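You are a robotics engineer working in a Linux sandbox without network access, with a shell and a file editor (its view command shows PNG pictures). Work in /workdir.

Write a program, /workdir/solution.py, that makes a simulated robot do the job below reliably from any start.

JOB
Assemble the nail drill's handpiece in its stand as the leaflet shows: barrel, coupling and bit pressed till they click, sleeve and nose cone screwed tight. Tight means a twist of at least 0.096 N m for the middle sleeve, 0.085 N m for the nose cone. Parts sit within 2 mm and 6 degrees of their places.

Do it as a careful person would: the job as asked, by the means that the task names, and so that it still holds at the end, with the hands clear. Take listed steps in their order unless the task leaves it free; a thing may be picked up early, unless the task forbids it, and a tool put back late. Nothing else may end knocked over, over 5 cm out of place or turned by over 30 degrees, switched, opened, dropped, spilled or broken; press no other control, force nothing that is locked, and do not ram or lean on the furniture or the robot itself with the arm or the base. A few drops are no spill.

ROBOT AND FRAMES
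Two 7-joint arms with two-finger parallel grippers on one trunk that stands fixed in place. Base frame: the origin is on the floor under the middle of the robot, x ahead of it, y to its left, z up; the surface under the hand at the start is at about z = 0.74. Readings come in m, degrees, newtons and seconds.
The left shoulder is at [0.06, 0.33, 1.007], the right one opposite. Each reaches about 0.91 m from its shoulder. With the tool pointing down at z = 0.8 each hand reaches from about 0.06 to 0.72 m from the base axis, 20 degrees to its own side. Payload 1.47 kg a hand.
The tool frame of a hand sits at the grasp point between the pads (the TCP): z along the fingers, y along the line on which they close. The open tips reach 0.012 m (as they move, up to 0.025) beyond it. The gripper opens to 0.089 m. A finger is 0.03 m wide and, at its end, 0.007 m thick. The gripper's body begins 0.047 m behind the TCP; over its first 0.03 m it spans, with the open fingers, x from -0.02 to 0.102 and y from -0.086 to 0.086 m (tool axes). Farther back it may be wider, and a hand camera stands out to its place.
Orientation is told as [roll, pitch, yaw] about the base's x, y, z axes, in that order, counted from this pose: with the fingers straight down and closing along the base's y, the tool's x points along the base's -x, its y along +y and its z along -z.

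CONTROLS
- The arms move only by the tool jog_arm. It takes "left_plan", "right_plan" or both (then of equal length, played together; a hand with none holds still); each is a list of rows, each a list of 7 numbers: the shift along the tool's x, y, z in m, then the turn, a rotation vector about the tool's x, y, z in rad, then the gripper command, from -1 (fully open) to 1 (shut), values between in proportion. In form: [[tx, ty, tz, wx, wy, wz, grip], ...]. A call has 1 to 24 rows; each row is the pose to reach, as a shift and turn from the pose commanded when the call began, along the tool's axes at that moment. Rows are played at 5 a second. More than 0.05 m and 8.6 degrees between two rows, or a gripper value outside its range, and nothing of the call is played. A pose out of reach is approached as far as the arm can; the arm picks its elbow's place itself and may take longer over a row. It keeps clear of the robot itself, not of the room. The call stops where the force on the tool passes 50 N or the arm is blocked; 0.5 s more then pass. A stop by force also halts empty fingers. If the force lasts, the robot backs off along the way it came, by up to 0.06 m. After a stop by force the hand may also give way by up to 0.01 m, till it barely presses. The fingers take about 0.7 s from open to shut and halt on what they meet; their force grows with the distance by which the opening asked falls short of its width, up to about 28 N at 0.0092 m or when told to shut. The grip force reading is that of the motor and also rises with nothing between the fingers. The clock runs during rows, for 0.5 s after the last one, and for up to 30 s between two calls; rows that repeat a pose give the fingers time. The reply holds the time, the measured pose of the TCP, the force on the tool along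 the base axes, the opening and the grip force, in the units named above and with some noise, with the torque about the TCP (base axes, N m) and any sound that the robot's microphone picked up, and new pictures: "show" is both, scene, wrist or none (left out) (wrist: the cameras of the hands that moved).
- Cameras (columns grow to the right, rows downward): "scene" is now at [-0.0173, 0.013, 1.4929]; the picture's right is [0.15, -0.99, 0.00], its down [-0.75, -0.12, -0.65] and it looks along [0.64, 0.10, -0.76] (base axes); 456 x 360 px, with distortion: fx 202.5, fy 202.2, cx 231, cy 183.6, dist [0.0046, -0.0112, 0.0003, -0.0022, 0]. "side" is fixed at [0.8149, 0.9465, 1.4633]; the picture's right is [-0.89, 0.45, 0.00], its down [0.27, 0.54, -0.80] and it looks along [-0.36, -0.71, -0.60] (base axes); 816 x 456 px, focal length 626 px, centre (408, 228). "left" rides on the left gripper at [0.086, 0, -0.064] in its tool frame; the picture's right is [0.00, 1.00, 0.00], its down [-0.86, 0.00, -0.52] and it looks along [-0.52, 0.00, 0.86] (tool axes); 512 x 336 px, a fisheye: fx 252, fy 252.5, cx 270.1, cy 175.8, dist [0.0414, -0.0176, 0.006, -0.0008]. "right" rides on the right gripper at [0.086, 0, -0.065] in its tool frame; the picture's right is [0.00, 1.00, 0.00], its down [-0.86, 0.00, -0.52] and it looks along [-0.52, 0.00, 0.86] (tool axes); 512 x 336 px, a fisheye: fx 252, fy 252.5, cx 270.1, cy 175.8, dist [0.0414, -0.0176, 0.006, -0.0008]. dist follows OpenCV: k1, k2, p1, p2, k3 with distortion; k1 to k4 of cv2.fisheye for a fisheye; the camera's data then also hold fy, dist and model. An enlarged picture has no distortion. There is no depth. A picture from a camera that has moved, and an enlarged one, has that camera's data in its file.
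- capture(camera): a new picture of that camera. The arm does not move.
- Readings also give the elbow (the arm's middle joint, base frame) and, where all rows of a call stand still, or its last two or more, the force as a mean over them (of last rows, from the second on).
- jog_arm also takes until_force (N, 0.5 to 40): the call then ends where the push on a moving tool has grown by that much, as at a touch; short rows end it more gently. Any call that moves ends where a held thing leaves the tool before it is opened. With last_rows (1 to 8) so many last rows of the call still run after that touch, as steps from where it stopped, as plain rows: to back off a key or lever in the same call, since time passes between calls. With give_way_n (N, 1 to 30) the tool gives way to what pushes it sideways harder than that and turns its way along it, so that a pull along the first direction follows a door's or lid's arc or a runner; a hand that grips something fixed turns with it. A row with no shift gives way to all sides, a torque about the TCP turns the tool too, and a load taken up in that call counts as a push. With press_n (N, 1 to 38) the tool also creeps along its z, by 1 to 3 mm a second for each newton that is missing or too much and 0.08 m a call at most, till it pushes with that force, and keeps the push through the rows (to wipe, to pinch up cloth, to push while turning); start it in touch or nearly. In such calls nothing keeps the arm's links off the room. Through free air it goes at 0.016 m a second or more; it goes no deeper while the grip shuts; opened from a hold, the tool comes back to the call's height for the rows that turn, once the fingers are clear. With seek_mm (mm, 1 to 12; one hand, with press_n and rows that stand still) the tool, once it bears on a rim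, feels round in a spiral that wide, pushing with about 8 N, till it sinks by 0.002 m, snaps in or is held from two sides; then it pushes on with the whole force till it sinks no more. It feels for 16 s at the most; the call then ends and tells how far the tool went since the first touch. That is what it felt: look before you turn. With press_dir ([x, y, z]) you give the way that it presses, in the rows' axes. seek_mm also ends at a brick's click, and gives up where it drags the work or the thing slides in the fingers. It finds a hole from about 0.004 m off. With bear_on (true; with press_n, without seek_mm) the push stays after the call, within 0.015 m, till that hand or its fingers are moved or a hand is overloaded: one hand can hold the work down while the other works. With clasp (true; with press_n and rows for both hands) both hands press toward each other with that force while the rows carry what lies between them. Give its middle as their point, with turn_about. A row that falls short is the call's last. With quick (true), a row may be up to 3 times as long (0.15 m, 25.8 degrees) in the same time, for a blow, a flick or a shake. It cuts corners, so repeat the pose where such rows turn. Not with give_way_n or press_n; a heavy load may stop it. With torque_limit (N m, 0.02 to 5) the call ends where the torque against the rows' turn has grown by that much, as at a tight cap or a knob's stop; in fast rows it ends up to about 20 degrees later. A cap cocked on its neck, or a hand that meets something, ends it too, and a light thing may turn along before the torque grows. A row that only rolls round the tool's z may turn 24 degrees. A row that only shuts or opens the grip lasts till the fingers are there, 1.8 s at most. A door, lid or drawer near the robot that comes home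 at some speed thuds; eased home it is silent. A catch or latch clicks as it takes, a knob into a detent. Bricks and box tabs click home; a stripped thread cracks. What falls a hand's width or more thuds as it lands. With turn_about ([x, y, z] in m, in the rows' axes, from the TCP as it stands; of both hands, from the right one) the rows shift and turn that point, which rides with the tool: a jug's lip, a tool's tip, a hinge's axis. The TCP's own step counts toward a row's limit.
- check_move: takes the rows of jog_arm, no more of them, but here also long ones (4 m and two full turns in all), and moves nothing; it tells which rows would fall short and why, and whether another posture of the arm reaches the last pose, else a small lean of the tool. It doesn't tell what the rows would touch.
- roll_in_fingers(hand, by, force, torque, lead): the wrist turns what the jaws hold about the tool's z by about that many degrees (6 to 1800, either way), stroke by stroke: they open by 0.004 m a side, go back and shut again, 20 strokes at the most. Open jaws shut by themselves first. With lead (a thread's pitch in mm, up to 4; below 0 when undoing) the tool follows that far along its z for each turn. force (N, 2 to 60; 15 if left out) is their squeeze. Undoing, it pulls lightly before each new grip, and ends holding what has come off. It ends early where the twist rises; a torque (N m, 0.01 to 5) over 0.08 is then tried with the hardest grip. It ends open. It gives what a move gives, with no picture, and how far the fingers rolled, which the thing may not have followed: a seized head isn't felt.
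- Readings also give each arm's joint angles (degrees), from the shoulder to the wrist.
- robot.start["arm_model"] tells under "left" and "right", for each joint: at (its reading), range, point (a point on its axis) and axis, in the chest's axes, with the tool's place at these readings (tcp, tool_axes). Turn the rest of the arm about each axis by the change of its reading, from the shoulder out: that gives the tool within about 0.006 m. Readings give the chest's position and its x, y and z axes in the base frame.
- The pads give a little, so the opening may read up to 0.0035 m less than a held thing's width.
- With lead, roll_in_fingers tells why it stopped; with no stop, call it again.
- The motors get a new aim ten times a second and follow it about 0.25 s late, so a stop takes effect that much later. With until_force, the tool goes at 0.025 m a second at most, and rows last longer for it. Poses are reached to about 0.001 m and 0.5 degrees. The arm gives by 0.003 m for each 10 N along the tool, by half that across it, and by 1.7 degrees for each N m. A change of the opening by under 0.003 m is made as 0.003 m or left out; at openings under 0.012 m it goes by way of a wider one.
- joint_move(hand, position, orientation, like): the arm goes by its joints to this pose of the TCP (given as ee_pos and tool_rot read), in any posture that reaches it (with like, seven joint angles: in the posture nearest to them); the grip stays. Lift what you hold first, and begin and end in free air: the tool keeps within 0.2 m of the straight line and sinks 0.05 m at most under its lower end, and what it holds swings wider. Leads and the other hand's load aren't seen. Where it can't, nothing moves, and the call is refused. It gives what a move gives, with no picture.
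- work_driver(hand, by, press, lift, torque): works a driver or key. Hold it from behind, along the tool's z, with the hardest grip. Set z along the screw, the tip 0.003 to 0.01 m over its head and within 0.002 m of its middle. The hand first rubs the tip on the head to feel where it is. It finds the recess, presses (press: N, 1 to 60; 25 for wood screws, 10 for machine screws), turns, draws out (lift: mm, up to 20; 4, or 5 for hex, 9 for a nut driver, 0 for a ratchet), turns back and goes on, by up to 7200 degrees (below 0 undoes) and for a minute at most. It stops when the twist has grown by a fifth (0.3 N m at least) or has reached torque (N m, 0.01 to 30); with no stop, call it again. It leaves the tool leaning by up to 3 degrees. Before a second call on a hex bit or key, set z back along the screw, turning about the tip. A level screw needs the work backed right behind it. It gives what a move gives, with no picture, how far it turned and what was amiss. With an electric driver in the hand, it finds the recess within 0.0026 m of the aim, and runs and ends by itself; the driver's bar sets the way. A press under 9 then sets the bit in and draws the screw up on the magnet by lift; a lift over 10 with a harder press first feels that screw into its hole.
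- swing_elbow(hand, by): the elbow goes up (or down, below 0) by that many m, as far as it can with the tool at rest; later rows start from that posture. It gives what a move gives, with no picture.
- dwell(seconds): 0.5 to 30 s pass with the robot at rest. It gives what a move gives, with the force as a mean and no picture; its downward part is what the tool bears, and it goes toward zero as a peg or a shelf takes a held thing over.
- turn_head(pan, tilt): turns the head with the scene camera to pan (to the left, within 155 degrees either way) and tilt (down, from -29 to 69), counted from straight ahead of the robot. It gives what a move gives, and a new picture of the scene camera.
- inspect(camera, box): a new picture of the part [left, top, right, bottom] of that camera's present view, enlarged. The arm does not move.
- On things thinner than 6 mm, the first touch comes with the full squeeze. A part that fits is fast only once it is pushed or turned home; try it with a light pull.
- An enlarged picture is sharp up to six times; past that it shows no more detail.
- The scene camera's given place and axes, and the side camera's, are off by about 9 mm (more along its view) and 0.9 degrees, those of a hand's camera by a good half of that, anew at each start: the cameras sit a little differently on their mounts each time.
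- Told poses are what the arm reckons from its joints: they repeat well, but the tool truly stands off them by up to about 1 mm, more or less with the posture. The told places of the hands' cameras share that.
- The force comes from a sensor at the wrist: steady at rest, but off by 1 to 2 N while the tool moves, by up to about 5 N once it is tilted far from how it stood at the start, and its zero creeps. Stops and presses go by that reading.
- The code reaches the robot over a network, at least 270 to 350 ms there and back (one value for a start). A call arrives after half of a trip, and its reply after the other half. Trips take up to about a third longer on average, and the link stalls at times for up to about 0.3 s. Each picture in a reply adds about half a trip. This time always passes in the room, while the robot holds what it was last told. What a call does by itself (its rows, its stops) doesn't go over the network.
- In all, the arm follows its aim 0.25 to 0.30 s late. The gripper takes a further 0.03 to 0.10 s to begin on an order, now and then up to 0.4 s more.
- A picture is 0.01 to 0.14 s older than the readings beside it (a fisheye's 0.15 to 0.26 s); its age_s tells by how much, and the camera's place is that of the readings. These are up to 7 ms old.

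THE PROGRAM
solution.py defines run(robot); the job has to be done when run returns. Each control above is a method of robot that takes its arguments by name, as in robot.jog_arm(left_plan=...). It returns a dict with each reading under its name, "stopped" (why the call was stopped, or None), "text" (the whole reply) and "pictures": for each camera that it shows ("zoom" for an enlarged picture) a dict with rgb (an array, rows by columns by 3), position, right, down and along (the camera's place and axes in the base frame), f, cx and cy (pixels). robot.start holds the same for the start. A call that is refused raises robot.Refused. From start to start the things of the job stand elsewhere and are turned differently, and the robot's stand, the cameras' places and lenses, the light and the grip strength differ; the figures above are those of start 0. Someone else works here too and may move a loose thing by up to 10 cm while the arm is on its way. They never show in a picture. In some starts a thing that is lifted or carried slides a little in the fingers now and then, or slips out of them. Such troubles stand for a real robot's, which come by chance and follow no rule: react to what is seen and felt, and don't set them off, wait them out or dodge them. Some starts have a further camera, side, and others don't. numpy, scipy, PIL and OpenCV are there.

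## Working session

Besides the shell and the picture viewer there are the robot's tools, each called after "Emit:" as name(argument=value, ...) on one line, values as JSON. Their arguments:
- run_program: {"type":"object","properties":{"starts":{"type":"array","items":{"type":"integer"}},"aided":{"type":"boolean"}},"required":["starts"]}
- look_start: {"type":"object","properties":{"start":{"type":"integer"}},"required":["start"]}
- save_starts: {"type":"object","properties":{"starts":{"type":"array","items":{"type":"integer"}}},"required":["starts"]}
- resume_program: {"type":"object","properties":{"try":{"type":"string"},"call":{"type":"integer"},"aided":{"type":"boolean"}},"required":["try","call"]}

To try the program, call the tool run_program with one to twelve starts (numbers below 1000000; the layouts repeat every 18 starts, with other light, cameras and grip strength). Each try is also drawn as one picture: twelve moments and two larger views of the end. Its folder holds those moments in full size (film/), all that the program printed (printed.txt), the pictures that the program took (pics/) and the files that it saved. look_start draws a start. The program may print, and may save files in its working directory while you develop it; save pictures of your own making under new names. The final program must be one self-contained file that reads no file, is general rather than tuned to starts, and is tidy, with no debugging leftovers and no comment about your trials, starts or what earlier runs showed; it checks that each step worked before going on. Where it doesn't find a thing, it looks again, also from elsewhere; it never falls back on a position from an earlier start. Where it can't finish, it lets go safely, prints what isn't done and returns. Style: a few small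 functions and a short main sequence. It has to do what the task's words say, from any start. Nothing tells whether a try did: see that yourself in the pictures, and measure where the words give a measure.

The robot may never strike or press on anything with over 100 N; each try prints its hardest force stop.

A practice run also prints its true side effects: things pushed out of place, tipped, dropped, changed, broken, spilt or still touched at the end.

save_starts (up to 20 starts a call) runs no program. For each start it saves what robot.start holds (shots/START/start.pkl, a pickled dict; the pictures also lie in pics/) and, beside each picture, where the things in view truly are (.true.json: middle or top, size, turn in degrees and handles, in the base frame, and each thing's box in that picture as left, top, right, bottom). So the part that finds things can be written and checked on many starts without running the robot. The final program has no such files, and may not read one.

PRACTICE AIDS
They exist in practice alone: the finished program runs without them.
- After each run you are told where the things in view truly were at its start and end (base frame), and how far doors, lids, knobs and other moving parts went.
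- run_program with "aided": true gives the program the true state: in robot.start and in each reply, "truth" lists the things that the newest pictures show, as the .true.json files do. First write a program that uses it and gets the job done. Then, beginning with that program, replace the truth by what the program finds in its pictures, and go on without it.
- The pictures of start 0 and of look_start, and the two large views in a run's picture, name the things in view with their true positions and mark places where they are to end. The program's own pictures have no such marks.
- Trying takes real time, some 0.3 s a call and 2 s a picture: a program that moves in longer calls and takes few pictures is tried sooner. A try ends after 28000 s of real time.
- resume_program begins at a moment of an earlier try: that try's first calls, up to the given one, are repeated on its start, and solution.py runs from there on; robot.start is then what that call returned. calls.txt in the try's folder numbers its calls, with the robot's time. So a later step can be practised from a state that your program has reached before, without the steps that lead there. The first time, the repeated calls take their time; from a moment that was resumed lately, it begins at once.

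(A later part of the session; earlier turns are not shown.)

```bash
cd /workdir && ls -la . dev runs && cat mk.sh res.sh out.sh && wc -l dev/*.py
```

```text
.:
total 104
drwxr-xr-x  7 agent agent  4096 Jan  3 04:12 .
drwxr-xr-x 22 root  root   4096 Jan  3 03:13 ..
drwxr-xr-x  2 agent agent  4096 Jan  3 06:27 dev
-rwxr-xr-x  1 agent agent    44 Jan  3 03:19 mk.sh
-rwxr-xr-x  1 agent agent    77 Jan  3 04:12 out.sh
drwxr-xr-x  2 agent agent  4096 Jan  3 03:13 pics
-rwxr-xr-x  1 agent agent   228 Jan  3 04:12 res.sh
drwxr-xr-x 20 agent agent  4096 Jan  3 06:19 runs
drwxr-xr-x 20 agent agent  4096 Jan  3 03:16 shots
-rw-r--r--  1 agent agent 53392 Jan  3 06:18 solution.py
drwxr-xr-x  3 agent agent  4096 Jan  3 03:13 start0
-rw-r--r--  1 agent agent   571 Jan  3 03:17 summ.py

dev:
total 136
drwxr-xr-x 2 agent agent  4096 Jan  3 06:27 .
drwxr-xr-x 7 agent agent  4096 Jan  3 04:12 ..
-rw-r--r-- 1 agent agent  2437 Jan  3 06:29 10_geom.py
-rw-r--r-- 1 agent agent 13741 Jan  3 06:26 20_arm.py
-rw-r--r-- 1 agent agent  9008 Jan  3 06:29 30_vision.py
-rw-r--r-- 1 agent agent  7694 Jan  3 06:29 40_parts.py
-rw-r--r-- 1 agent agent  6353 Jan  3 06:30 45_scene.py
-rw-r--r-- 1 agent agent  2779 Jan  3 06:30 50_seeing.py
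-rw-r--r-- 1 agent agent  6490 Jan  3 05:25 60_grasp.py
-rw-r--r-- 1 agent agent  5422 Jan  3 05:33 70_handling.py
-rw-r--r-- 1 agent agent  3675 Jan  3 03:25 base.py
-rw-r--r-- 1 agent agent  1001 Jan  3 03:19 e1.py
-rw-r--r-- 1 agent agent  1645 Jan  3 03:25 e2.py
-rw-r--r-- 1 agent agent  1533 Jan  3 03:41 e3.py
-rw-r--r-- 1 agent agent  1570 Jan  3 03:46 e4.py
-rw-r--r-- 1 agent agent  1976 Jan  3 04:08 e5.py
-rw-r--r-- 1 agent agent  1902 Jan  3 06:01 e6.py
-rw-r--r-- 1 agent agent  1675 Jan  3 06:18 e7.py
-rw-r--r-- 1 agent agent   565 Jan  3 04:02 fake.py
-rw-r--r-- 1 agent agent  6297 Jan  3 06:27 hooks.py
-rw-r--r-- 1 agent agent  4323 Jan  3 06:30 off.py
-rw-r--r-- 1 agent agent   524 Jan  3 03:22 sheet.py
-rw-r--r-- 1 agent agent  3130 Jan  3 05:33 x.py

runs:
total 80
drwxr-xr-x 20 agent agent 4096 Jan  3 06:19 .
drwxr-xr-x  7 agent agent 4096 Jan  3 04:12 ..
drwxr-xr-x  4 agent agent 4096 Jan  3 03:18 002_start0
drwxr-xr-x  4 agent agent 4096 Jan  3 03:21 003_start0
drwxr-xr-x  4 agent agent 4096 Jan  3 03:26 004_start0
drwxr-xr-x  4 agent agent 4096 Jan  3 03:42 005_start2
drwxr-xr-x  4 agent agent 4096 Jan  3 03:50 006_start1
drwxr-xr-x  4 agent agent 4096 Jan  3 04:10 007_start1
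drwxr-xr-x  4 agent agent 4096 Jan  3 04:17 008_start1
drwxr-xr-x  4 agent agent 4096 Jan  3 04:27 009_start1
drwxr-xr-x  4 agent agent 4096 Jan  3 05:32 010_start1
drwxr-xr-x  4 agent agent 4096 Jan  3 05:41 011_start1
drwxr-xr-x  4 agent agent 4096 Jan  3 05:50 012_start1
drwxr-xr-x  4 agent agent 4096 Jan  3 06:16 013_start1
drwxr-xr-x  4 agent agent 4096 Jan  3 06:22 014_start18
drwxr-xr-x  4 agent agent 4096 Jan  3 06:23 014_start20
drwxr-xr-x  4 agent agent 4096 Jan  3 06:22 014_start21
drwxr-xr-x  4 agent agent 4096 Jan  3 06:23 014_start22
drwxr-xr-x  4 agent agent 4096 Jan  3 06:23 014_start23
drwxr-xr-x  4 agent agent 4096 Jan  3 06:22 014_start24
#!/bin/bash
cat "$@" > /workdir/solution.py
#!/bin/bash
# res.sh run call expfile
D=$(ls -d runs/$(printf %03d $1)_*); echo "STATE = '$(cat $D/cp_$(printf %03d $2)_*)'" > /tmp/state.py
cat dev/[1-8][0-9]_*.py dev/hooks.py /tmp/state.py "${@:3}" > solution.py; basename $D
#!/bin/bash
R=$(ls -d runs/*|tail -1); echo $R; cut -c1-${1:-260} $R/out.txt
   84 dev/10_geom.py
  263 dev/20_arm.py
  157 dev/30_vision.py
  118 dev/40_parts.py
  105 dev/45_scene.py
   50 dev/50_seeing.py
  107 dev/60_grasp.py
  110 dev/70_handling.py
   62 dev/base.py
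   21 dev/e1.py
   29 dev/e2.py
   28 dev/e3.py
   27 dev/e4.py
   48 dev/e5.py
   33 dev/e6.py
   34 dev/e7.py
   13 dev/fake.py
  106 dev/hooks.py
   88 dev/off.py
   11 dev/sheet.py
   70 dev/x.py
 1564 total
```

```bash
cd /workdir && cat dev/10_geom.py dev/20_arm.py
```

```text
import itertools

import cv2
import numpy as np
from scipy.optimize import least_squares
from scipy.spatial.transform import Rotation

MM = 0.001
UP = np.array([0.0, 0.0, 1.0])
TOOL_DOWN = np.diag([-1.0, 1.0, -1.0])
RANDOM = np.random.default_rng(0)
norm = np.linalg.norm


class Trouble(Exception):
    """A step did not work out."""


# ---------------------------------------------------------------- geometry

def unit(v):
    return np.asarray(v, float) / norm(v, axis=-1, keepdims=True)


def heading(azimuth, elevation=0.0):
    a, e = np.radians(azimuth), np.radians(elevation)
    return np.array([np.cos(a) * np.cos(e), np.sin(a) * np.cos(e), np.sin(e)])


def azimuth_of(v):
    return np.degrees(np.arctan2(v[1], v[0]))


def angle(a, b):
    return np.degrees(np.arccos(np.clip(unit(a) @ unit(b), -1, 1)))


def pose(place=(0, 0, 0), axes=np.eye(3)):
    matrix = np.eye(4)
    matrix[:3, :3], matrix[:3, 3] = axes, place
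    return matrix


def turn(axis, degrees):
    return pose(axes=Rotation.from_rotvec(np.radians(degrees) * unit(axis)).as_matrix())


def twist(six):
    """The pose for a shift and a rotation vector."""
    return pose(six[:3], Rotation.from_rotvec(six[3:6]).as_matrix())


def along(place, axis, toward=(0.8, 0.6, 0.01)):
    """The pose at a place whose z is the axis and whose x points as nearly as it can toward a direction."""
    y = unit(np.cross(axis, toward))
    return pose(place, np.column_stack([np.cross(y, unit(axis)), y, unit(axis)]))


def inverse(matrix):
    return np.linalg.inv(matrix)


def apply(matrix, points):
    """Points moved by one pose or by each of several."""
    points = np.asarray(points, float)
    shift = matrix[..., :3, 3]
    return points @ np.swapaxes(matrix[..., :3, :3], -1, -2) + (shift[..., None, :] if points.ndim > 1 else shift)


def grid(*ranges):
    return np.array(list(itertools.product(*ranges)), float)



def rings(section, count):
    """Points all round the z axis for each (radius, height)."""
    turns = np.linspace(0, 2 * np.pi, count, endpoint=False)
    return np.array([(r * np.cos(a), r * np.sin(a), z) for r, z in section for a in turns])


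def rim(half, margin=0.0, count=12):
    """Points all round a rectangle."""
    corners = np.array([(-1, -1, 0), (1, -1, 0), (1, 1, 0), (-1, 1, 0)]) * (half + margin)
    return np.concatenate([np.linspace(a, b, count, endpoint=False) for a, b in zip(corners, np.roll(corners, -1, 0))])

# ---------------------------------------------------------------- solids and clearance

class Solid:
    """A box (three half sizes) or a cylinder (radius, half length) that the hands keep off."""

    def __init__(self, where, *half):
        self.where, self.into, self.half = where, inverse(where), half

    def distance(self, points):
        x, y, z = np.moveaxis(apply(self.into, points), -1, 0)
        spans = (np.hypot(x, y), abs(z)) if len(self.half) == 2 else (abs(x), abs(y), abs(z))
        return np.max([span - half for span, half in zip(spans, self.half)], 0)

    def corners(self, margin):
        half = np.add(self.half, margin)
        return apply(self.where, grid(*np.outer(half, [-1, 1])) if len(half) == 3 else rings([half, half * [1, -1]], 16))


def clearance(solids, points, radii):
    """For each set of balls, its least distance from the solids."""
    least = np.full(len(points), 1.0)
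    for solid in solids:
        least = np.minimum(least, (solid.distance(points) - radii).min(1))
    return least


def fingertip(opening):
    """How far the tips reach beyond the TCP: the fingers swing on 55 mm links."""
    return np.sqrt(0.055 ** 2 - (opening / 2 - 0.0089) ** 2) - 0.030


def finger_balls(opening):
    """Balls (x, y, z, radius) in the tool frame that fill the two fingers."""
    rim = [(x, 3.5) for x in (-11.3, -5.5, 0, 5.5, 11.3)] + [(x, z) for x in (-11.5, 0, 11.5) for z in (9, 15, 22, 30)]
    balls = [(x, 3.5, back, 3.5) for x, back in rim] + [(x, 9, back, 4) for x in (-4, 4) for back in (13, 20, 28)]
    balls += [(0, 13, 44, 13), (0, 29, 56, 12), (0, 38, 68, 12)]
    return np.array([(x * MM, side * (opening / 2 + y * MM), fingertip(opening) - back * MM, r * MM)
                     for x, y, back, r in balls for side in (-1, 1)])


HAND_BALLS = MM * np.array(
    [(0, y, -72, 28) for y in (-28, 0, 28)] + [(0, y, -108, 37) for y in (-17, 17)]
    + [(0, 0, z, 46) for z in (-150, -195, -240)] + [(88, 0, -70, 27), (55, 0, -92, 17)])


def hand_solids(tool, opening):
    """What a hand hides from a camera, and the room that it takes."""
    tip = fingertip(opening)
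    solids = [Solid(tool @ pose([0, 0, -0.16]), 0.035, 0.048, 0.113), Solid(tool @ pose([0.088, 0, -0.088]), 0.018, 0.018, 0.018)]
    for side in (-1, 1):
        for out, back, half in ((3.5, 19, (15, 3.5, 19)), (9.5, 27, (8, 3.5, 19)), (20, 57, (13, 20, 18))):
            solids.append(Solid(tool @ pose([0, side * (opening / 2 + out * MM), tip - back * MM]), *np.multiply(half, MM)))
    return solids


# ---------------------------------------------------------------- arms

class Chain:
    """The kinematics of one arm, for many postures at once."""

    EASY = np.radians([0, 20, 0, 95, 0, 60, 0])
    STRAIN = np.array([0.3, 0.3, 0.6, 0.6, 0.3, 0.2, 0.12])

    def __init__(self, model, chest):
        self.zero, self.limits = np.radians(model["at"]), np.radians(model["range"])
        self.points, self.axes = apply(chest, model["point"]), unit(model["axis"]) @ chest[:3, :3].T
        self.tool = chest @ pose(model["tcp"], Rotation.from_matrix(np.transpose(model["tool_axes"])).as_matrix())

    def forward(self, joints):
        """The tool's poses, and a point on each joint's axis with its direction."""
        link, points, axes = np.tile(np.eye(4), (len(joints), 1, 1)), [], []
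        for point, axis, turned in zip(self.points, self.axes, (joints - self.zero).T):
            points.append(apply(link, point))
            axes.append(link[:, :3, :3] @ axis)
            step = np.tile(np.eye(4), (len(joints), 1, 1))
            step[:, :3, :3] = Rotation.from_rotvec(turned[:, None] * axis).as_matrix()
            step[:, :3, 3] = point - step[:, :3, :3] @ point
            link = link @ step
        return link @ self.tool, np.stack(points, 1), np.stack(axes, 1)

    def solve(self, goals, joints, steps=25):
        """Postures near the given ones that reach the goals, and whether they do."""
        low, high = self.limits[:, 0] + 0.17, self.limits[:, 1] - 0.17
        for step in range(steps):
            tool, points, axes = self.forward(joints)
            spin = Rotation.from_matrix(goals[:, :3, :3] @ tool[:, :3, :3].transpose(0, 2, 1)).as_rotvec()
            error = np.hstack([goals[:, :3, 3] - tool[:, :3, 3], 0.3 * spin])
            rates = np.concatenate([np.cross(axes, tool[:, None, :3, 3] - points), 0.3 * axes], 2)
            if step == 0:
                joints = joints + np.outer((spin * axes[:, 6]).sum(1), np.eye(7)[6])
                continue
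            change = (rates @ np.linalg.solve(rates.transpose(0, 2, 1) @ rates + 3e-4 * np.eye(6), error[..., None]))[..., 0]
            joints = joints + change / np.maximum(1, 2.5 * abs(change).max(1, keepdims=True))
            joints[:, 6] = (joints[:, 6] + np.pi) % (2 * np.pi) - np.pi
            joints[:, :6] = np.clip(joints[:, :6], low[:6], high[:6])
        return joints, (norm(error, axis=1) < 0.5 * MM) & (abs(joints[:, 6]) < high[6])

    def balls(self, joints):
        """Middles and radii of balls that fill the wrist and the forearm."""
        tool, points, axes = self.forward(joints)
        wrist, elbow = points[:, 5], points[:, 3]
        forearm = axes[:, 4] * ((elbow - wrist) * axes[:, 4]).sum(1, keepdims=True)
        middles = [wrist + share * forearm for share in (0, 0.2, 0.4, 0.6, 0.8)] + [(wrist + points[:, 6]) / 2, elbow]
        return np.stack(middles, 1), np.array([0.068, 0.068, 0.06, 0.055, 0.055, 0.055, 0.075])

    def postures(self, goals, solids):
        """The easiest posture for each goal and its strain, which is infinite where there is none."""
        reach = goals[:, :3, 3] - 0.25 * goals[:, :3, 2] - self.points[0]
        seeds = np.radians([[0, 20, 0, 95, 0, 60, 0], [-25, 25, 25, 95, 90, 50, 0], [25, 25, -25, 95, -90, 50, 0],
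                            [25, 25, -25, 95, 90, 50, 0], [-25, 25, 25, 95, -90, 50, 0]])
        joints = np.tile(seeds, (len(goals), 1))
        joints[:, 0] += np.repeat(np.arctan2(reach[:, 1], reach[:, 0]) * self.axes[0, 2], len(seeds))
        joints, reached = self.solve(np.repeat(goals, len(seeds), 0), joints)
        strain = (joints - self.EASY) ** 2 @ self.STRAIN + 8 * np.maximum(0, 0.75 - joints[:, 3])
        strain[~reached | (clearance(solids, *self.balls(joints)) < 0.02)] = np.inf
        best = np.arange(len(goals)) * len(seeds) + strain.reshape(len(goals), -1).argmin(1)
        return joints[best], strain[best]


class Rig:
    """The robot with its latest readings."""

    def __init__(self, robot):
        self.robot, self.readings = robot, dict(robot.start)
        self.left, self.right = Arm(self, "left", 1), Arm(self, "right", -1)
        self.left.other, self.right.other = self.right, self.left
        self.arms = [self.left, self.right]

    def call(self, control, **arguments):
        try:
            reply = getattr(self.robot, control)(**arguments)
        except self.robot.Refused as refusal:
            raise Trouble(f"{control} was refused: {refusal}") from refusal
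        self.readings.update(reply)
        return reply


class Arm:
    OPEN = 0.0888
    CAMERA = pose([0.086, 0, -0.0645], np.transpose([[0, 1, 0], [-0.8565, 0, -0.5161], [-0.5161, 0, 0.8565]]))

    def __init__(self, rig, name, side):
        start = rig.readings
        self.rig, self.name, self.side, self.other = rig, name, side, None
        self.chain = Chain(start["arm_model"][name], pose(start["chest position"], np.transpose(start["chest axes"])))
        self.lens = start["pictures"][name]
        self.mount_error, self.white = np.eye(4), np.ones(3)
        self.asked = self.OPEN
        self.held, self.load = None, np.zeros((0, 4))

    def reading(self, key):
        return np.array(self.rig.readings[f"{self.name}_{key}"], float)

    @property
    def tool(self):
        axes = Rotation.from_euler("xyz", self.reading("tool_rot"), degrees=True).as_matrix() @ TOOL_DOWN
        return pose(self.reading("ee_pos"), axes)

    @property
    def joints(self):
        return np.radians(self.reading("joint angles"))

    @property
    def opening(self):
        return float(self.reading("width"))

    def solids(self):
        middles, radii = self.chain.balls(self.joints[None])
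        return hand_solids(self.tool, self.opening) + [Solid(pose(m), r, r) for m, r in zip(middles[0], radii)]

    def room(self, tools, solids):
        """How far the hand, with what it holds, stays from the solids at each of the tool poses."""
        balls = np.vstack([finger_balls(self.opening), HAND_BALLS, self.load])
        return clearance(solids, apply(tools, balls[:, :3]), balls[:, 3])

    def jog(self, *goals, opening=None, pace=0.035, hold=0, **options):
        """Moves the tool in straight lines through the goals; hold repeats the last one."""
        self.asked = self.asked if opening is None else opening
        grip = float(np.clip(1 - 2 * self.asked / self.OPEN, -1, 1))
        path, last = [], self.tool
        for goal in goals or [last]:
            way = inverse(last) @ goal
            whole = np.r_[way[:3, 3], Rotation.from_matrix(way[:3, :3]).as_rotvec()]
            count = int(max(1, np.ceil(norm(whole[:3]) / pace), np.ceil(norm(whole[3:]) / 0.12)))
            path += [last @ twist(whole * step / count) for step in range(1, count + 1)]
            last = goal
        path += [last] * hold
        for first in range(0, len(path), 24):
            ways = inverse(self.tool) @ np.array(path[first:first + 24])
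            rows = np.column_stack([ways[:, :3, 3], Rotation.from_matrix(ways[:, :3, :3]).as_rotvec(), [grip] * len(ways)])
            reply = self.rig.call("jog_arm", **{f"{self.name}_plan": rows.tolist()}, **options)
            if reply["stopped"]:
                break
        return reply

    def shifted(self, shift):
        return pose(shift) @ self.tool

    def swing(self, joints):
        """Goes to a posture along the straight line between the joint angles."""
        start = self.joints
        count = int(np.ceil((abs(joints - start) * [1, 1, 1, 1, 0.7, 0.7, 0.2]).max() / 0.9))
        for posture in np.linspace(start, joints, count + 1)[1:]:
            tool = self.chain.forward(posture[None])[0][0]
            orientation = Rotation.from_matrix(tool[:3, :3] @ TOOL_DOWN).as_euler("xyz", degrees=True)
            self.rig.call("joint_move", hand=self.name, position=tool[:3, 3].tolist(),
                          orientation=orientation.tolist(), like=np.degrees(posture).tolist())

    def travel(self, goal, joints, solids):
        """Goes to a pose in free air, lifting and drawing back as far as the way needs."""
        solids = solids + self.other.solids()
        ends = np.array([self.tool, goal])
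        for up, back in ((0, 0), (0.04, 0), (0.09, 0.02), (0.15, 0.06), (0.22, 0.1), (0.26, 0.2)):
            raised = ends.copy()
            raised[:, 2, 3] = np.maximum(ends[:, 2, 3], ends[:, 2, 3].min() + up)
            raised[:, 0, 3] -= np.clip(ends[:, 0, 3] - 0.4, 0, back)
            postures, reached = self.chain.solve(raised, np.array([self.joints, joints]))
            path = np.linspace(*postures, 30)
            rises = np.concatenate([np.linspace(end, top, 8) for end, top in zip(ends, raised)])
            if (reached.all() and self.room(self.chain.forward(path)[0], solids).min() > 0.02
                    and clearance(solids, *self.chain.balls(path)).min() > 0.015
                    and self.room(rises, solids).min() > min(0.008, self.room(ends, solids).min() - MM)):
                break
        else:
            raise Trouble(f"the {self.name} hand finds no clear way")
        if norm(raised[0] - ends[0]) > MM:
            self.jog(raised[0])
        self.swing(postures[1])
        if norm(raised[1] - ends[1]) > MM:
            self.jog(goal)

    def reach(self, goals, solids, costs=0.0, room=0.025):
        """Goes to the easiest of several poses and tells which one it was."""
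        goals, everything = np.array(goals), solids + self.other.solids()
        joints, strain = self.chain.postures(goals, everything)
        strain = strain + costs + 0.1 * abs(joints - self.joints).max(1)
        strain[self.room(goals, everything) < room] = np.inf
        for best in np.argsort(strain)[:min(6, np.isfinite(strain).sum())]:
            try:
                self.travel(goals[best], joints[best], solids)
                return best
            except Trouble:
                continue
        raise Trouble(f"the {self.name} hand cannot get there")

    def looks(self, target, direction, distance, rolls=range(0, 360, 45)):
        """Tool poses from which the camera, standing off in a direction, sees the target clear of the fingers."""
        camera = along(target + distance * direction, -direction, -UP) @ turn(UP, -90)
        return [camera @ turn(UP, roll) @ turn([1, 0, 0], -8) @ inverse(self.CAMERA) for roll in rolls]

    def picture(self, target, size):
        """An enlarged picture, some size across, of a point."""
        x, y, z = apply(inverse(self.tool @ self.mount_error @ self.CAMERA), target)
        off = np.arctan2(np.hypot(x, y), z)
        off *= 1 + np.polyval([*self.lens["dist"][::-1], 0], off ** 2)
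        middle = [self.lens["cx"], self.lens["cy"]] + self.lens["f"] * off * unit([x, y])
        half = np.clip(self.lens["f"] * np.arctan(size / 2 / norm([x, y, z])), 43, 165)
        middle = np.clip(middle, half, np.subtract(self.lens["rgb"].shape[1::-1], half))
        box = np.r_[middle - half, middle + half].round().astype(int).tolist()
        shot = self.rig.call("inspect", camera=self.name, box=box)["pictures"]["zoom"]
        return View(shot, self.tool @ self.mount_error @ inverse(self.tool), self.white)
```

```bash
cd /workdir && cat dev/30_vision.py dev/40_parts.py
```

```text
# ---------------------------------------------------------------- pictures

class View:
    """An undistorted picture, the pose of the camera that took it, and the colour in which that sees white."""

    def __init__(self, shot, correction=np.eye(4), white=1.0):
        axes = Rotation.from_matrix(np.column_stack([shot["right"], shot["down"], shot["along"]])).as_matrix()
        self.camera = correction @ pose(shot["position"], axes)
        self.rgb, self.white = np.asarray(shot["rgb"], np.float32), white
        self.focal, self.centre = shot["f"], np.array([shot["cx"], shot["cy"]]) - 0.5
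        self.blurred = {}

    @property
    def eye(self):
        return self.camera[:3, 3]

    def pixels(self, points):
        local = apply(inverse(self.camera), points)
        return self.centre + self.focal * local[..., :2] / np.maximum(local[..., 2:], 1e-6)

    def ground(self, height):
        """For each pixel, where its ray meets a level plane."""
        rows, columns = np.indices(self.rgb.shape[:2])
        rays = np.dstack([columns - self.centre[0], rows - self.centre[1], np.full(rows.shape, self.focal)])
        rays = rays @ self.camera[:3, :3].T
        return self.eye + rays * (height - self.eye[2]) / np.minimum(rays[..., 2:], -1e-3)

    def colours(self, points):
        return sample(self.rgb, self.pixels(points)[None])[0]

    def cover(self, solids, margin):
        """The pixels that solids take up, with a margin round them."""
        mask = np.zeros(self.rgb.shape[:2], np.uint8)
        for solid in solids:
            corners = solid.corners(margin)
            corners = corners[(corners - self.eye) @ self.camera[:3, 2] > 0.02]
            if len(corners):
                cv2.fillConvexPoly(mask, cv2.convexHull(self.pixels(corners).round().astype(np.int32)), 1)
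        return mask > 0

    def edges(self, level):
        """The edge vectors, cut to lengths of up to 1 and blurred by about 2 ** level pixels."""
        if not self.blurred:
            vectors = edge_vectors(self.rgb)
            power = norm(vectors, axis=2)
            floor = 0.3 + 3 * np.median(power) + 0.7 * cv2.GaussianBlur(power, (0, 0), 2)
            self.blurred[0] = vectors / (power + floor)[..., None]
        if level not in self.blurred:
            self.blurred[level] = cv2.GaussianBlur(self.blurred[0], (0, 0), 0.6 * 2 ** level) * 2 ** (level - 1)
        return self.blurred[level]


def edge_vectors(rgb):
    """Each pixel's edge as a vector at twice its normal's angle, so that dark to light counts like light to dark."""
    image = cv2.GaussianBlur(np.sqrt(rgb + 6), (0, 0), 0.9)
    dx, dy = cv2.Sobel(image, -1, 1, 0), cv2.Sobel(image, -1, 0, 1)
    return np.dstack([(dx * dx - dy * dy).sum(2), (2 * dx * dy).sum(2)])


def sample(image, pixels):
    """The image's values at a table of pixels; zero outside."""
    return cv2.remap(image, np.clip(pixels, -9, 9000).astype(np.float32), None, cv2.INTER_LINEAR)


class Shape:
    """A body of revolution about z: its section as a closed row of (radius, height) in mm."""

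    def __init__(self, *section):
        self.section = np.array(section, float) * MM
        self.radius, self.length = self.section.max(0)
        self.inside = np.zeros((int(self.length * 1e4) + 3, int(self.radius * 1e4) + 3), np.uint8)
        cv2.fillPoly(self.inside, [np.round(self.section * 1e4 + [0, 1]).astype(np.int32)], 255)
        self.inside = cv2.erode(self.inside, np.ones((3, 3)))

    def middle(self, where):
        return apply(where, [0, 0, self.length / 2])

    def visible(self, points, where, eye, blinds):
        """Which of its own points neither the body nor the blinds hide from an eye."""
        sight = points[:, None] + unit(apply(inverse(where), eye) - points)[:, None] * np.geomspace(0.3 * MM, 0.1, 30)[:, None]
        hidden = sample(self.inside, np.dstack([norm(sight[..., :2], axis=2) * 1e4, sight[..., 2] * 1e4 + 1])).any(1)
        return ~hidden & (clearance(blinds, apply(where, sight[:, 10:]), 0) > 0)

    def outline(self, where, eye, blinds=(), count=300):
        """Points on the rims and flanks that an eye sees, and the directions of these lines."""
        local = apply(inverse(where), eye)
        facing, starts, ends = np.arctan2(local[1], local[0]), self.section, np.roll(self.section, -1, 0)
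        spacing = (np.pi * starts[:, 0].sum() + 2 * self.length) / count
        marks = []
        for (r0, z0), (r1, z1) in zip(starts, ends):
            marks += [(r0, z0, a, 0, 0, 1) for a in np.linspace(0, 2 * np.pi, int(2 * np.pi * r0 / spacing), endpoint=False)]
            limb = (r0 + (r1 - r0) * (local[2] - z0) / (z1 - z0)) / np.hypot(*local[:2]) if z1 > z0 else 2
            if abs(limb) < 1:
                marks += [(r0 + t * (r1 - r0), z0 + t * (z1 - z0), facing + side * np.arccos(limb), r1 - r0, z1 - z0, 0)
                          for t in np.arange(0.25 * spacing, z1 - z0, 0.5 * spacing) / (z1 - z0) for side in (-1, 1)]
        r, z, a, outward, upward, around = np.array(marks).T
        points = np.column_stack([r * np.cos(a), r * np.sin(a), z])
        lines = np.column_stack([outward * np.cos(a) - around * np.sin(a), outward * np.sin(a) + around * np.cos(a), upward])
        seen = self.visible(points, where, eye, blinds)
        return apply(where, points[seen]), unit(lines[seen]) @ where[:3, :3].T


class Match:
    """How well lines in space lie on the edges of a view, for many small motions of them."""

    def __init__(self, view, points, lines, middle):
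        within = (abs(view.pixels(points) - view.centre) < view.centre).all(1)
        points, lines = points[within], lines[within]
        self.view, self.at, self.count = view, view.pixels(points), len(points)
        dx, dy = unit(view.pixels(points + 1e-4 * lines) - self.at + 1e-9).T
        self.normals = np.column_stack([dy * dy - dx * dx, -2 * dx * dy]).astype(np.float32)
        motions = [np.broadcast_to(e, points.shape) for e in np.eye(3)] + [np.cross(e, points - middle) for e in np.eye(3)]
        self.rates = np.array([(view.pixels(points + 1e-5 * m) - self.at).ravel() / 1e-5 for m in motions])

    def sums(self, motions, vagueness=np.zeros((1, 6))):
        """The summed fit for each motion, on edges blurred to suit motions as large as the vague ones."""
        if not self.count:
            return np.zeros(len(motions))
        level = int(np.clip(np.log2(1e-3 + 0.35 * np.sqrt(np.mean((vagueness @ self.rates) ** 2))) + 0.5, 0, 4))
        pixels = self.at + (motions @ self.rates).reshape(len(motions), -1, 2)
        return sample(self.view.edges(level), pixels).reshape(len(motions), -1) @ self.normals.ravel()


def align(outline, where, middle, views, spread, rounds=12, tries=400):
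    """Moves a pose, by about the rows of spread (shift and turn about the middle), till its outline lies on the
    edges of the views. Gives the new pose and the share of the outline that is found."""
    spread = np.array(spread, float)
    found, scatter = np.zeros(len(spread)), np.eye(len(spread))
    for _ in range(3):
        base, moved = found, pose(middle) @ twist(found @ spread) @ pose(-middle) @ where
        matches = [Match(view, *outline(moved, view.eye), middle + found @ spread[:, :3]) for view in views]
        count = max(30, sum(match.count for match in matches))
        for _ in range(rounds // 3):
            guesses = RANDOM.multivariate_normal(found, scatter, tries)
            scores = sum(match.sums((guesses - base) @ spread, (guesses[:30] - found) @ spread) for match in matches) / count
            elite = guesses[np.argsort(0.002 * (guesses ** 2).sum(1) - scores)[:tries // 16]]
            scatter = 0.8 * np.cov(elite.T) + 0.2 * np.outer(*[elite.mean(0) - found] * 2) + 0.06 * scatter
            found = elite.mean(0)
    score = sum(match.sums((found - base)[None] @ spread)[0] for match in matches) / count
    return pose(middle) @ twist(found @ spread) @ pose(-middle) @ where, float(score)


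def fit(shape, where, views, shift, tilt=0.0, rise=None, blinds=(), **effort):
    """Aligns a shape that may be off by a shift (a rise, if that differs) and a tilt in degrees."""
    spread = [[shift, 0, 0, 0, 0, 0], [0, shift, 0, 0, 0, 0], [0, 0, shift if rise is None else rise, 0, 0, 0]]
    spread += [[0, 0, 0, *np.radians(tilt) * axis] for axis in where[:3, :2].T if tilt]
    return align(lambda at, eye: shape.outline(at, eye, blinds), where, shape.middle(where), views, spread, **effort)


def fit_lines(loops, where, views, shift, yaw):
    """Aligns closed rows of points that may be off by a level shift and by a turn in degrees about the upright."""
    points = np.concatenate([(loop + np.roll(loop, -1, 0)) / 2 for loop in loops])
    lines = np.concatenate([unit(loop - np.roll(loop, -1, 0)) for loop in loops])
    spread = np.diag([shift, shift, 0, 0, 0, np.radians(yaw)])[[0, 1, 5]]
    return align(lambda at, _: (apply(at, points), lines @ at[:3, :3].T), where, where[:3, 3], views, spread, rounds=18)[0]

# ---------------------------------------------------------------- the kit

class Part(Shape):
    """A part of the handpiece, in mm: grip is the stretch that the pads may take, mark a colour and the stretch of
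    the section that shows it, and seat the height of its foot over the stand's when it is home."""

    def __init__(self, name, section, grip=(0, 0), mark=None, seat=0, slack=0, click=0, tight=0):
        super().__init__(*section)
        self.name, self.mark, self.tight = name, mark, tight
        self.grip, self.seat, self.slack, self.click = np.multiply(grip, MM), seat * MM, slack * MM, click * MM
        self.bands = []
        for (r0, z0), (r1, z1) in zip(self.section, self.section[1:]):
            if z1 > z0 and self.bands and abs(max(r0, r1) - self.bands[-1][0]) < 0.9 * MM:
                self.bands[-1] = (max(r0, r1, self.bands[-1][0]), self.bands[-1][1], z1)
            elif z1 > z0:
                self.bands.append((max(r0, r1), z0, z1))
        self.width = 2 * max((r for r, z0, z1 in self.bands if z0 < self.grip[1] and z1 > self.grip[0]), default=0)

    def solids(self, where):
        return [Solid(where @ pose([0, 0, (z0 + z1) / 2]), r, (z1 - z0) / 2) for r, z0, z1 in self.bands]

    def likeness(self, where, views, blinds):
        """From 0.4 to 1: whether the views show the part's colour where it belongs."""
        colour, *ends = self.mark
        points, hits = rings(MM * np.linspace(*ends, 5), 24), []
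        for view in views:
            seen = self.visible(points, where, view.eye, blinds)
            rgb = view.colours(apply(where, points))[seen] + 5
            hits += list(COLOURS[colour](*(rgb / view.white).T / np.median(view.rgb[::8, ::8, 1])))
        return 0.4 + 0.6 * min(1.0, (sum(hits) + 2) / (0.5 * len(hits) + 3))


COLOURS = {"red": lambda r, g, b: (r > 1.3 * g) & (b > 0.8 * g), "yellow": lambda r, g, b: (g > 1.5 * b) & (r > 0.9 * g),
           "blue": lambda r, g, b: b > 1.6 * r, "black": lambda r, g, b: r + g + b < 1.3,
           "bare": lambda r, g, b: (r < 1.3 * g) & (b < 1.5 * r) & (r + g + b > 1.0)}

STAND = Part("stand", [(0, 0), (55, 0), (55, 12), (52, 15), (26, 15), (21, 18.2), (21, 39), (21, 42), (20, 43), (14.9, 43),
                       (13.4, 41.5), (13.4, 39), (13.4, 15), (0, 15)])
BARREL = Part("barrel", [(0, 0), (11.5, 0), (13, 1.5), (13, 8), (13, 32), (13, 34), (13, 36), (13, 38), (13, 40), (13, 42),
                         (13, 44), (13, 46), (13, 52), (11.6, 52), (11.6, 59), (11, 60), (10.4, 60), (9.8, 59.3), (9.8, 12), (0, 12)],
              grip=(2, 52), mark=("red", (13, 10), (13, 50)), seat=15, click=9)
MOTOR = Part("motor", [(0, 0), (9, 0), (9.5, 0.6), (9.5, 6.4), (9.5, 17.7), (9.5, 43.8), (9.5, 60), (8.6, 61), (1.6, 61),
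                       (1.6, 68.2), (0.8, 69), (0, 69)], grip=(1, 60), mark=("blue", (9.5, 19), (9.5, 42)), seat=27, slack=2)
COUPLING = Part("coupling", [(3, 0), (5.5, 0), (6, 0.5), (6, 17.5), (5.5, 18), (4.4, 18), (3.4, 17), (3.4, 9), (2, 9), (2, 1.1)],
                grip=(0.5, 17.5), mark=("yellow", (6, 2), (6, 16)), seat=88, slack=3, click=3)
SLEEVE = Part("middle sleeve", [(12.2, 0), (13.5, 0), (13.5, 38), (12.5, 40), (9.8, 40), (9.8, 58.4), (9.8, 65.1), (9, 66),
                                (7.4, 66), (7.4, 63), (5, 63), (5, 40), (11.8, 30)],
              grip=(1, 38), mark=("red", (13.5, 2), (13.5, 36)), seat=67, slack=4, tight=0.096)
BEARING = Part("bearing", [(3.8, 0), (6.5, 0), (7, 0.4), (7, 7.4), (6.5, 8), (6, 8), (4.4, 8), (3.8, 8), (3.3, 7.4), (3.3, 0.4)],
               grip=(0.4, 7.4), mark=("red", (4.8, 8), (5.6, 8)), seat=130, slack=1)
SPINDLE = Part("spindle", [(0, 0), (2.2, 0), (3, 0.8), (3, 38), (5.5, 38), (5.5, 54.8), (4.5, 56), (2.5, 56), (1.5, 55),
                           (1.5, 42), (0, 42)], grip=(38, 55), mark=("yellow", (5.5, 40), (5.5, 54)), seat=100)
RING = Part("lock ring", [(10.8, 0), (12, 0), (12.5, 0.6), (12.5, 17.4), (12, 18), (10.8, 18), (10.2, 17.4), (10.2, 0.6)],
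            grip=(0.6, 17.4), mark=("black", (12.5, 2), (12.5, 16)), seat=107, slack=2)
CONE = Part("nose cone", [(10.8, 0), (11.9, 0), (12.5, 0.6), (12.5, 14), (7.7, 28.5), (7.2, 29), (5.9, 29), (5.9, 20),
                          (10.1, 8.5), (10.1, 0.6)],
            grip=(0.6, 14), mark=("bare", (12.2, 15), (8, 27.5)), seat=125, slack=4, tight=0.085)
BIT = Part("bit", [(0, 0), (0.7, 0), (1.2, 0.6), (1.2, 21), (1.65, 21), (1.65, 23.7), (2.2, 24.2), (3.2, 25.2), (3.2, 38.4),
                   (2.4, 40), (0, 40)], grip=(25, 38.5), mark=("yellow", (3.2, 26), (3.2, 38)), seat=142, click=3)
LEAFLET_ORDER = [BARREL, MOTOR, COUPLING, SLEEVE, BEARING, SPINDLE, RING, CONE, BIT]

# The lesson board's half sizes, and its holders as x, y from its middle, radius and height in mm.
BOARD = np.array([0.1, 0.28, 0.0045])
HOLDERS = {MOTOR: (50, 235, 14.2, 12), COUPLING: (50, 165, 1.4, 7), SLEEVE: (50, 100, 18.2, 7), BARREL: (-35, 165, 17.5, 8),
           BEARING: (50, -100, 4.7, 7), SPINDLE: (50, -165, 7.7, 22), RING: (50, -235, 8.5, 5.5), CONE: (-35, -130, 8.5, 5.5),
           BIT: (-35, -200, 5.7, 13)}
STAND_FOOT = 3 * MM
BOARD_LINES = [rim(BOARD, 0, 50), rim(BOARD, -5 * MM, 50)] + [
    MM * (rings([(radius, height)], int(3 * radius)) + [x, y, 0]) for x, y, radius, height in HOLDERS.values()]
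# The leaflet's half sizes, and how it leans back from the middle of its lower edge.
LEAFLET = np.array([0.15, 0.21, 0])
LEAFLET_LEAN = turn([0, 1, 0], -62) @ pose([LEAFLET[0], 0, 0])
LEAFLET_LINES = [apply(LEAFLET_LEAN, rim(LEAFLET, 0, 100))]


class Bench:
    """What has been seen on the table. The board's pose is that of its top, the leaflet's that of its lower edge."""

    def __init__(self):
        self.table, self.stand, self.board, self.leaflet = 0.74, None, None, None
        self.clutter, self.loose, self.fitted = [], {}, {STAND: 0.0}

    def surfaces(self):
        return [Solid(pose([0.8, 0, self.table - 0.1]), 0.6, 1.0, 0.1), Solid(self.board @ pose([0, 0, -BOARD[2]]), *BOARD)]

    def holders(self):
        return [Solid(self.board @ pose([x, y, height / 2]), radius, height / 2)
                for x, y, radius, height in MM * np.array(list(HOLDERS.values()))]

    def stack(self, stand=None, without=None):
        stand = self.stand if stand is None else stand
        return [solid for part, height in self.fitted.items() if part is not without
                for solid in part.solids(stand @ pose([0, 0, height]))]

    def things(self, without=None):
        loose = [solid for part, where in self.loose.items() if part is not without for solid in part.solids(where)]
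        leaflet = Solid(self.leaflet @ LEAFLET_LEAN @ pose([0, 0, -0.03]), *LEAFLET[:2], 0.03)
        return [leaflet] + self.clutter + self.stack(without=without) + loose

    def solids(self, without=None):
        return self.surfaces() + self.holders() + self.things(without)

    def over_board(self, points, margin=0.0):
        return (abs(apply(inverse(self.board), points)[..., :2]) < BOARD[:2] + margin).all(-1)

    def floor(self, place):
        """The point of the table or the board that is under a place."""
        return np.r_[place[:2], self.board[2, 3] if self.over_board(place) else self.table]

    def stack_outline(self, stand, eye, blinds):
        """The outline of the topmost parts that are fitted."""
        pieces = [part.outline(stand @ pose([0, 0, height]), eye, blinds + self.stack(stand, part))
                  for part, height in list(self.fitted.items())[-3:]]
        return np.vstack([points for points, _ in pieces]), np.vstack([lines for _, lines in pieces])

    def top(self):
        return max(height + part.length for part, height in self.fitted.items())
```

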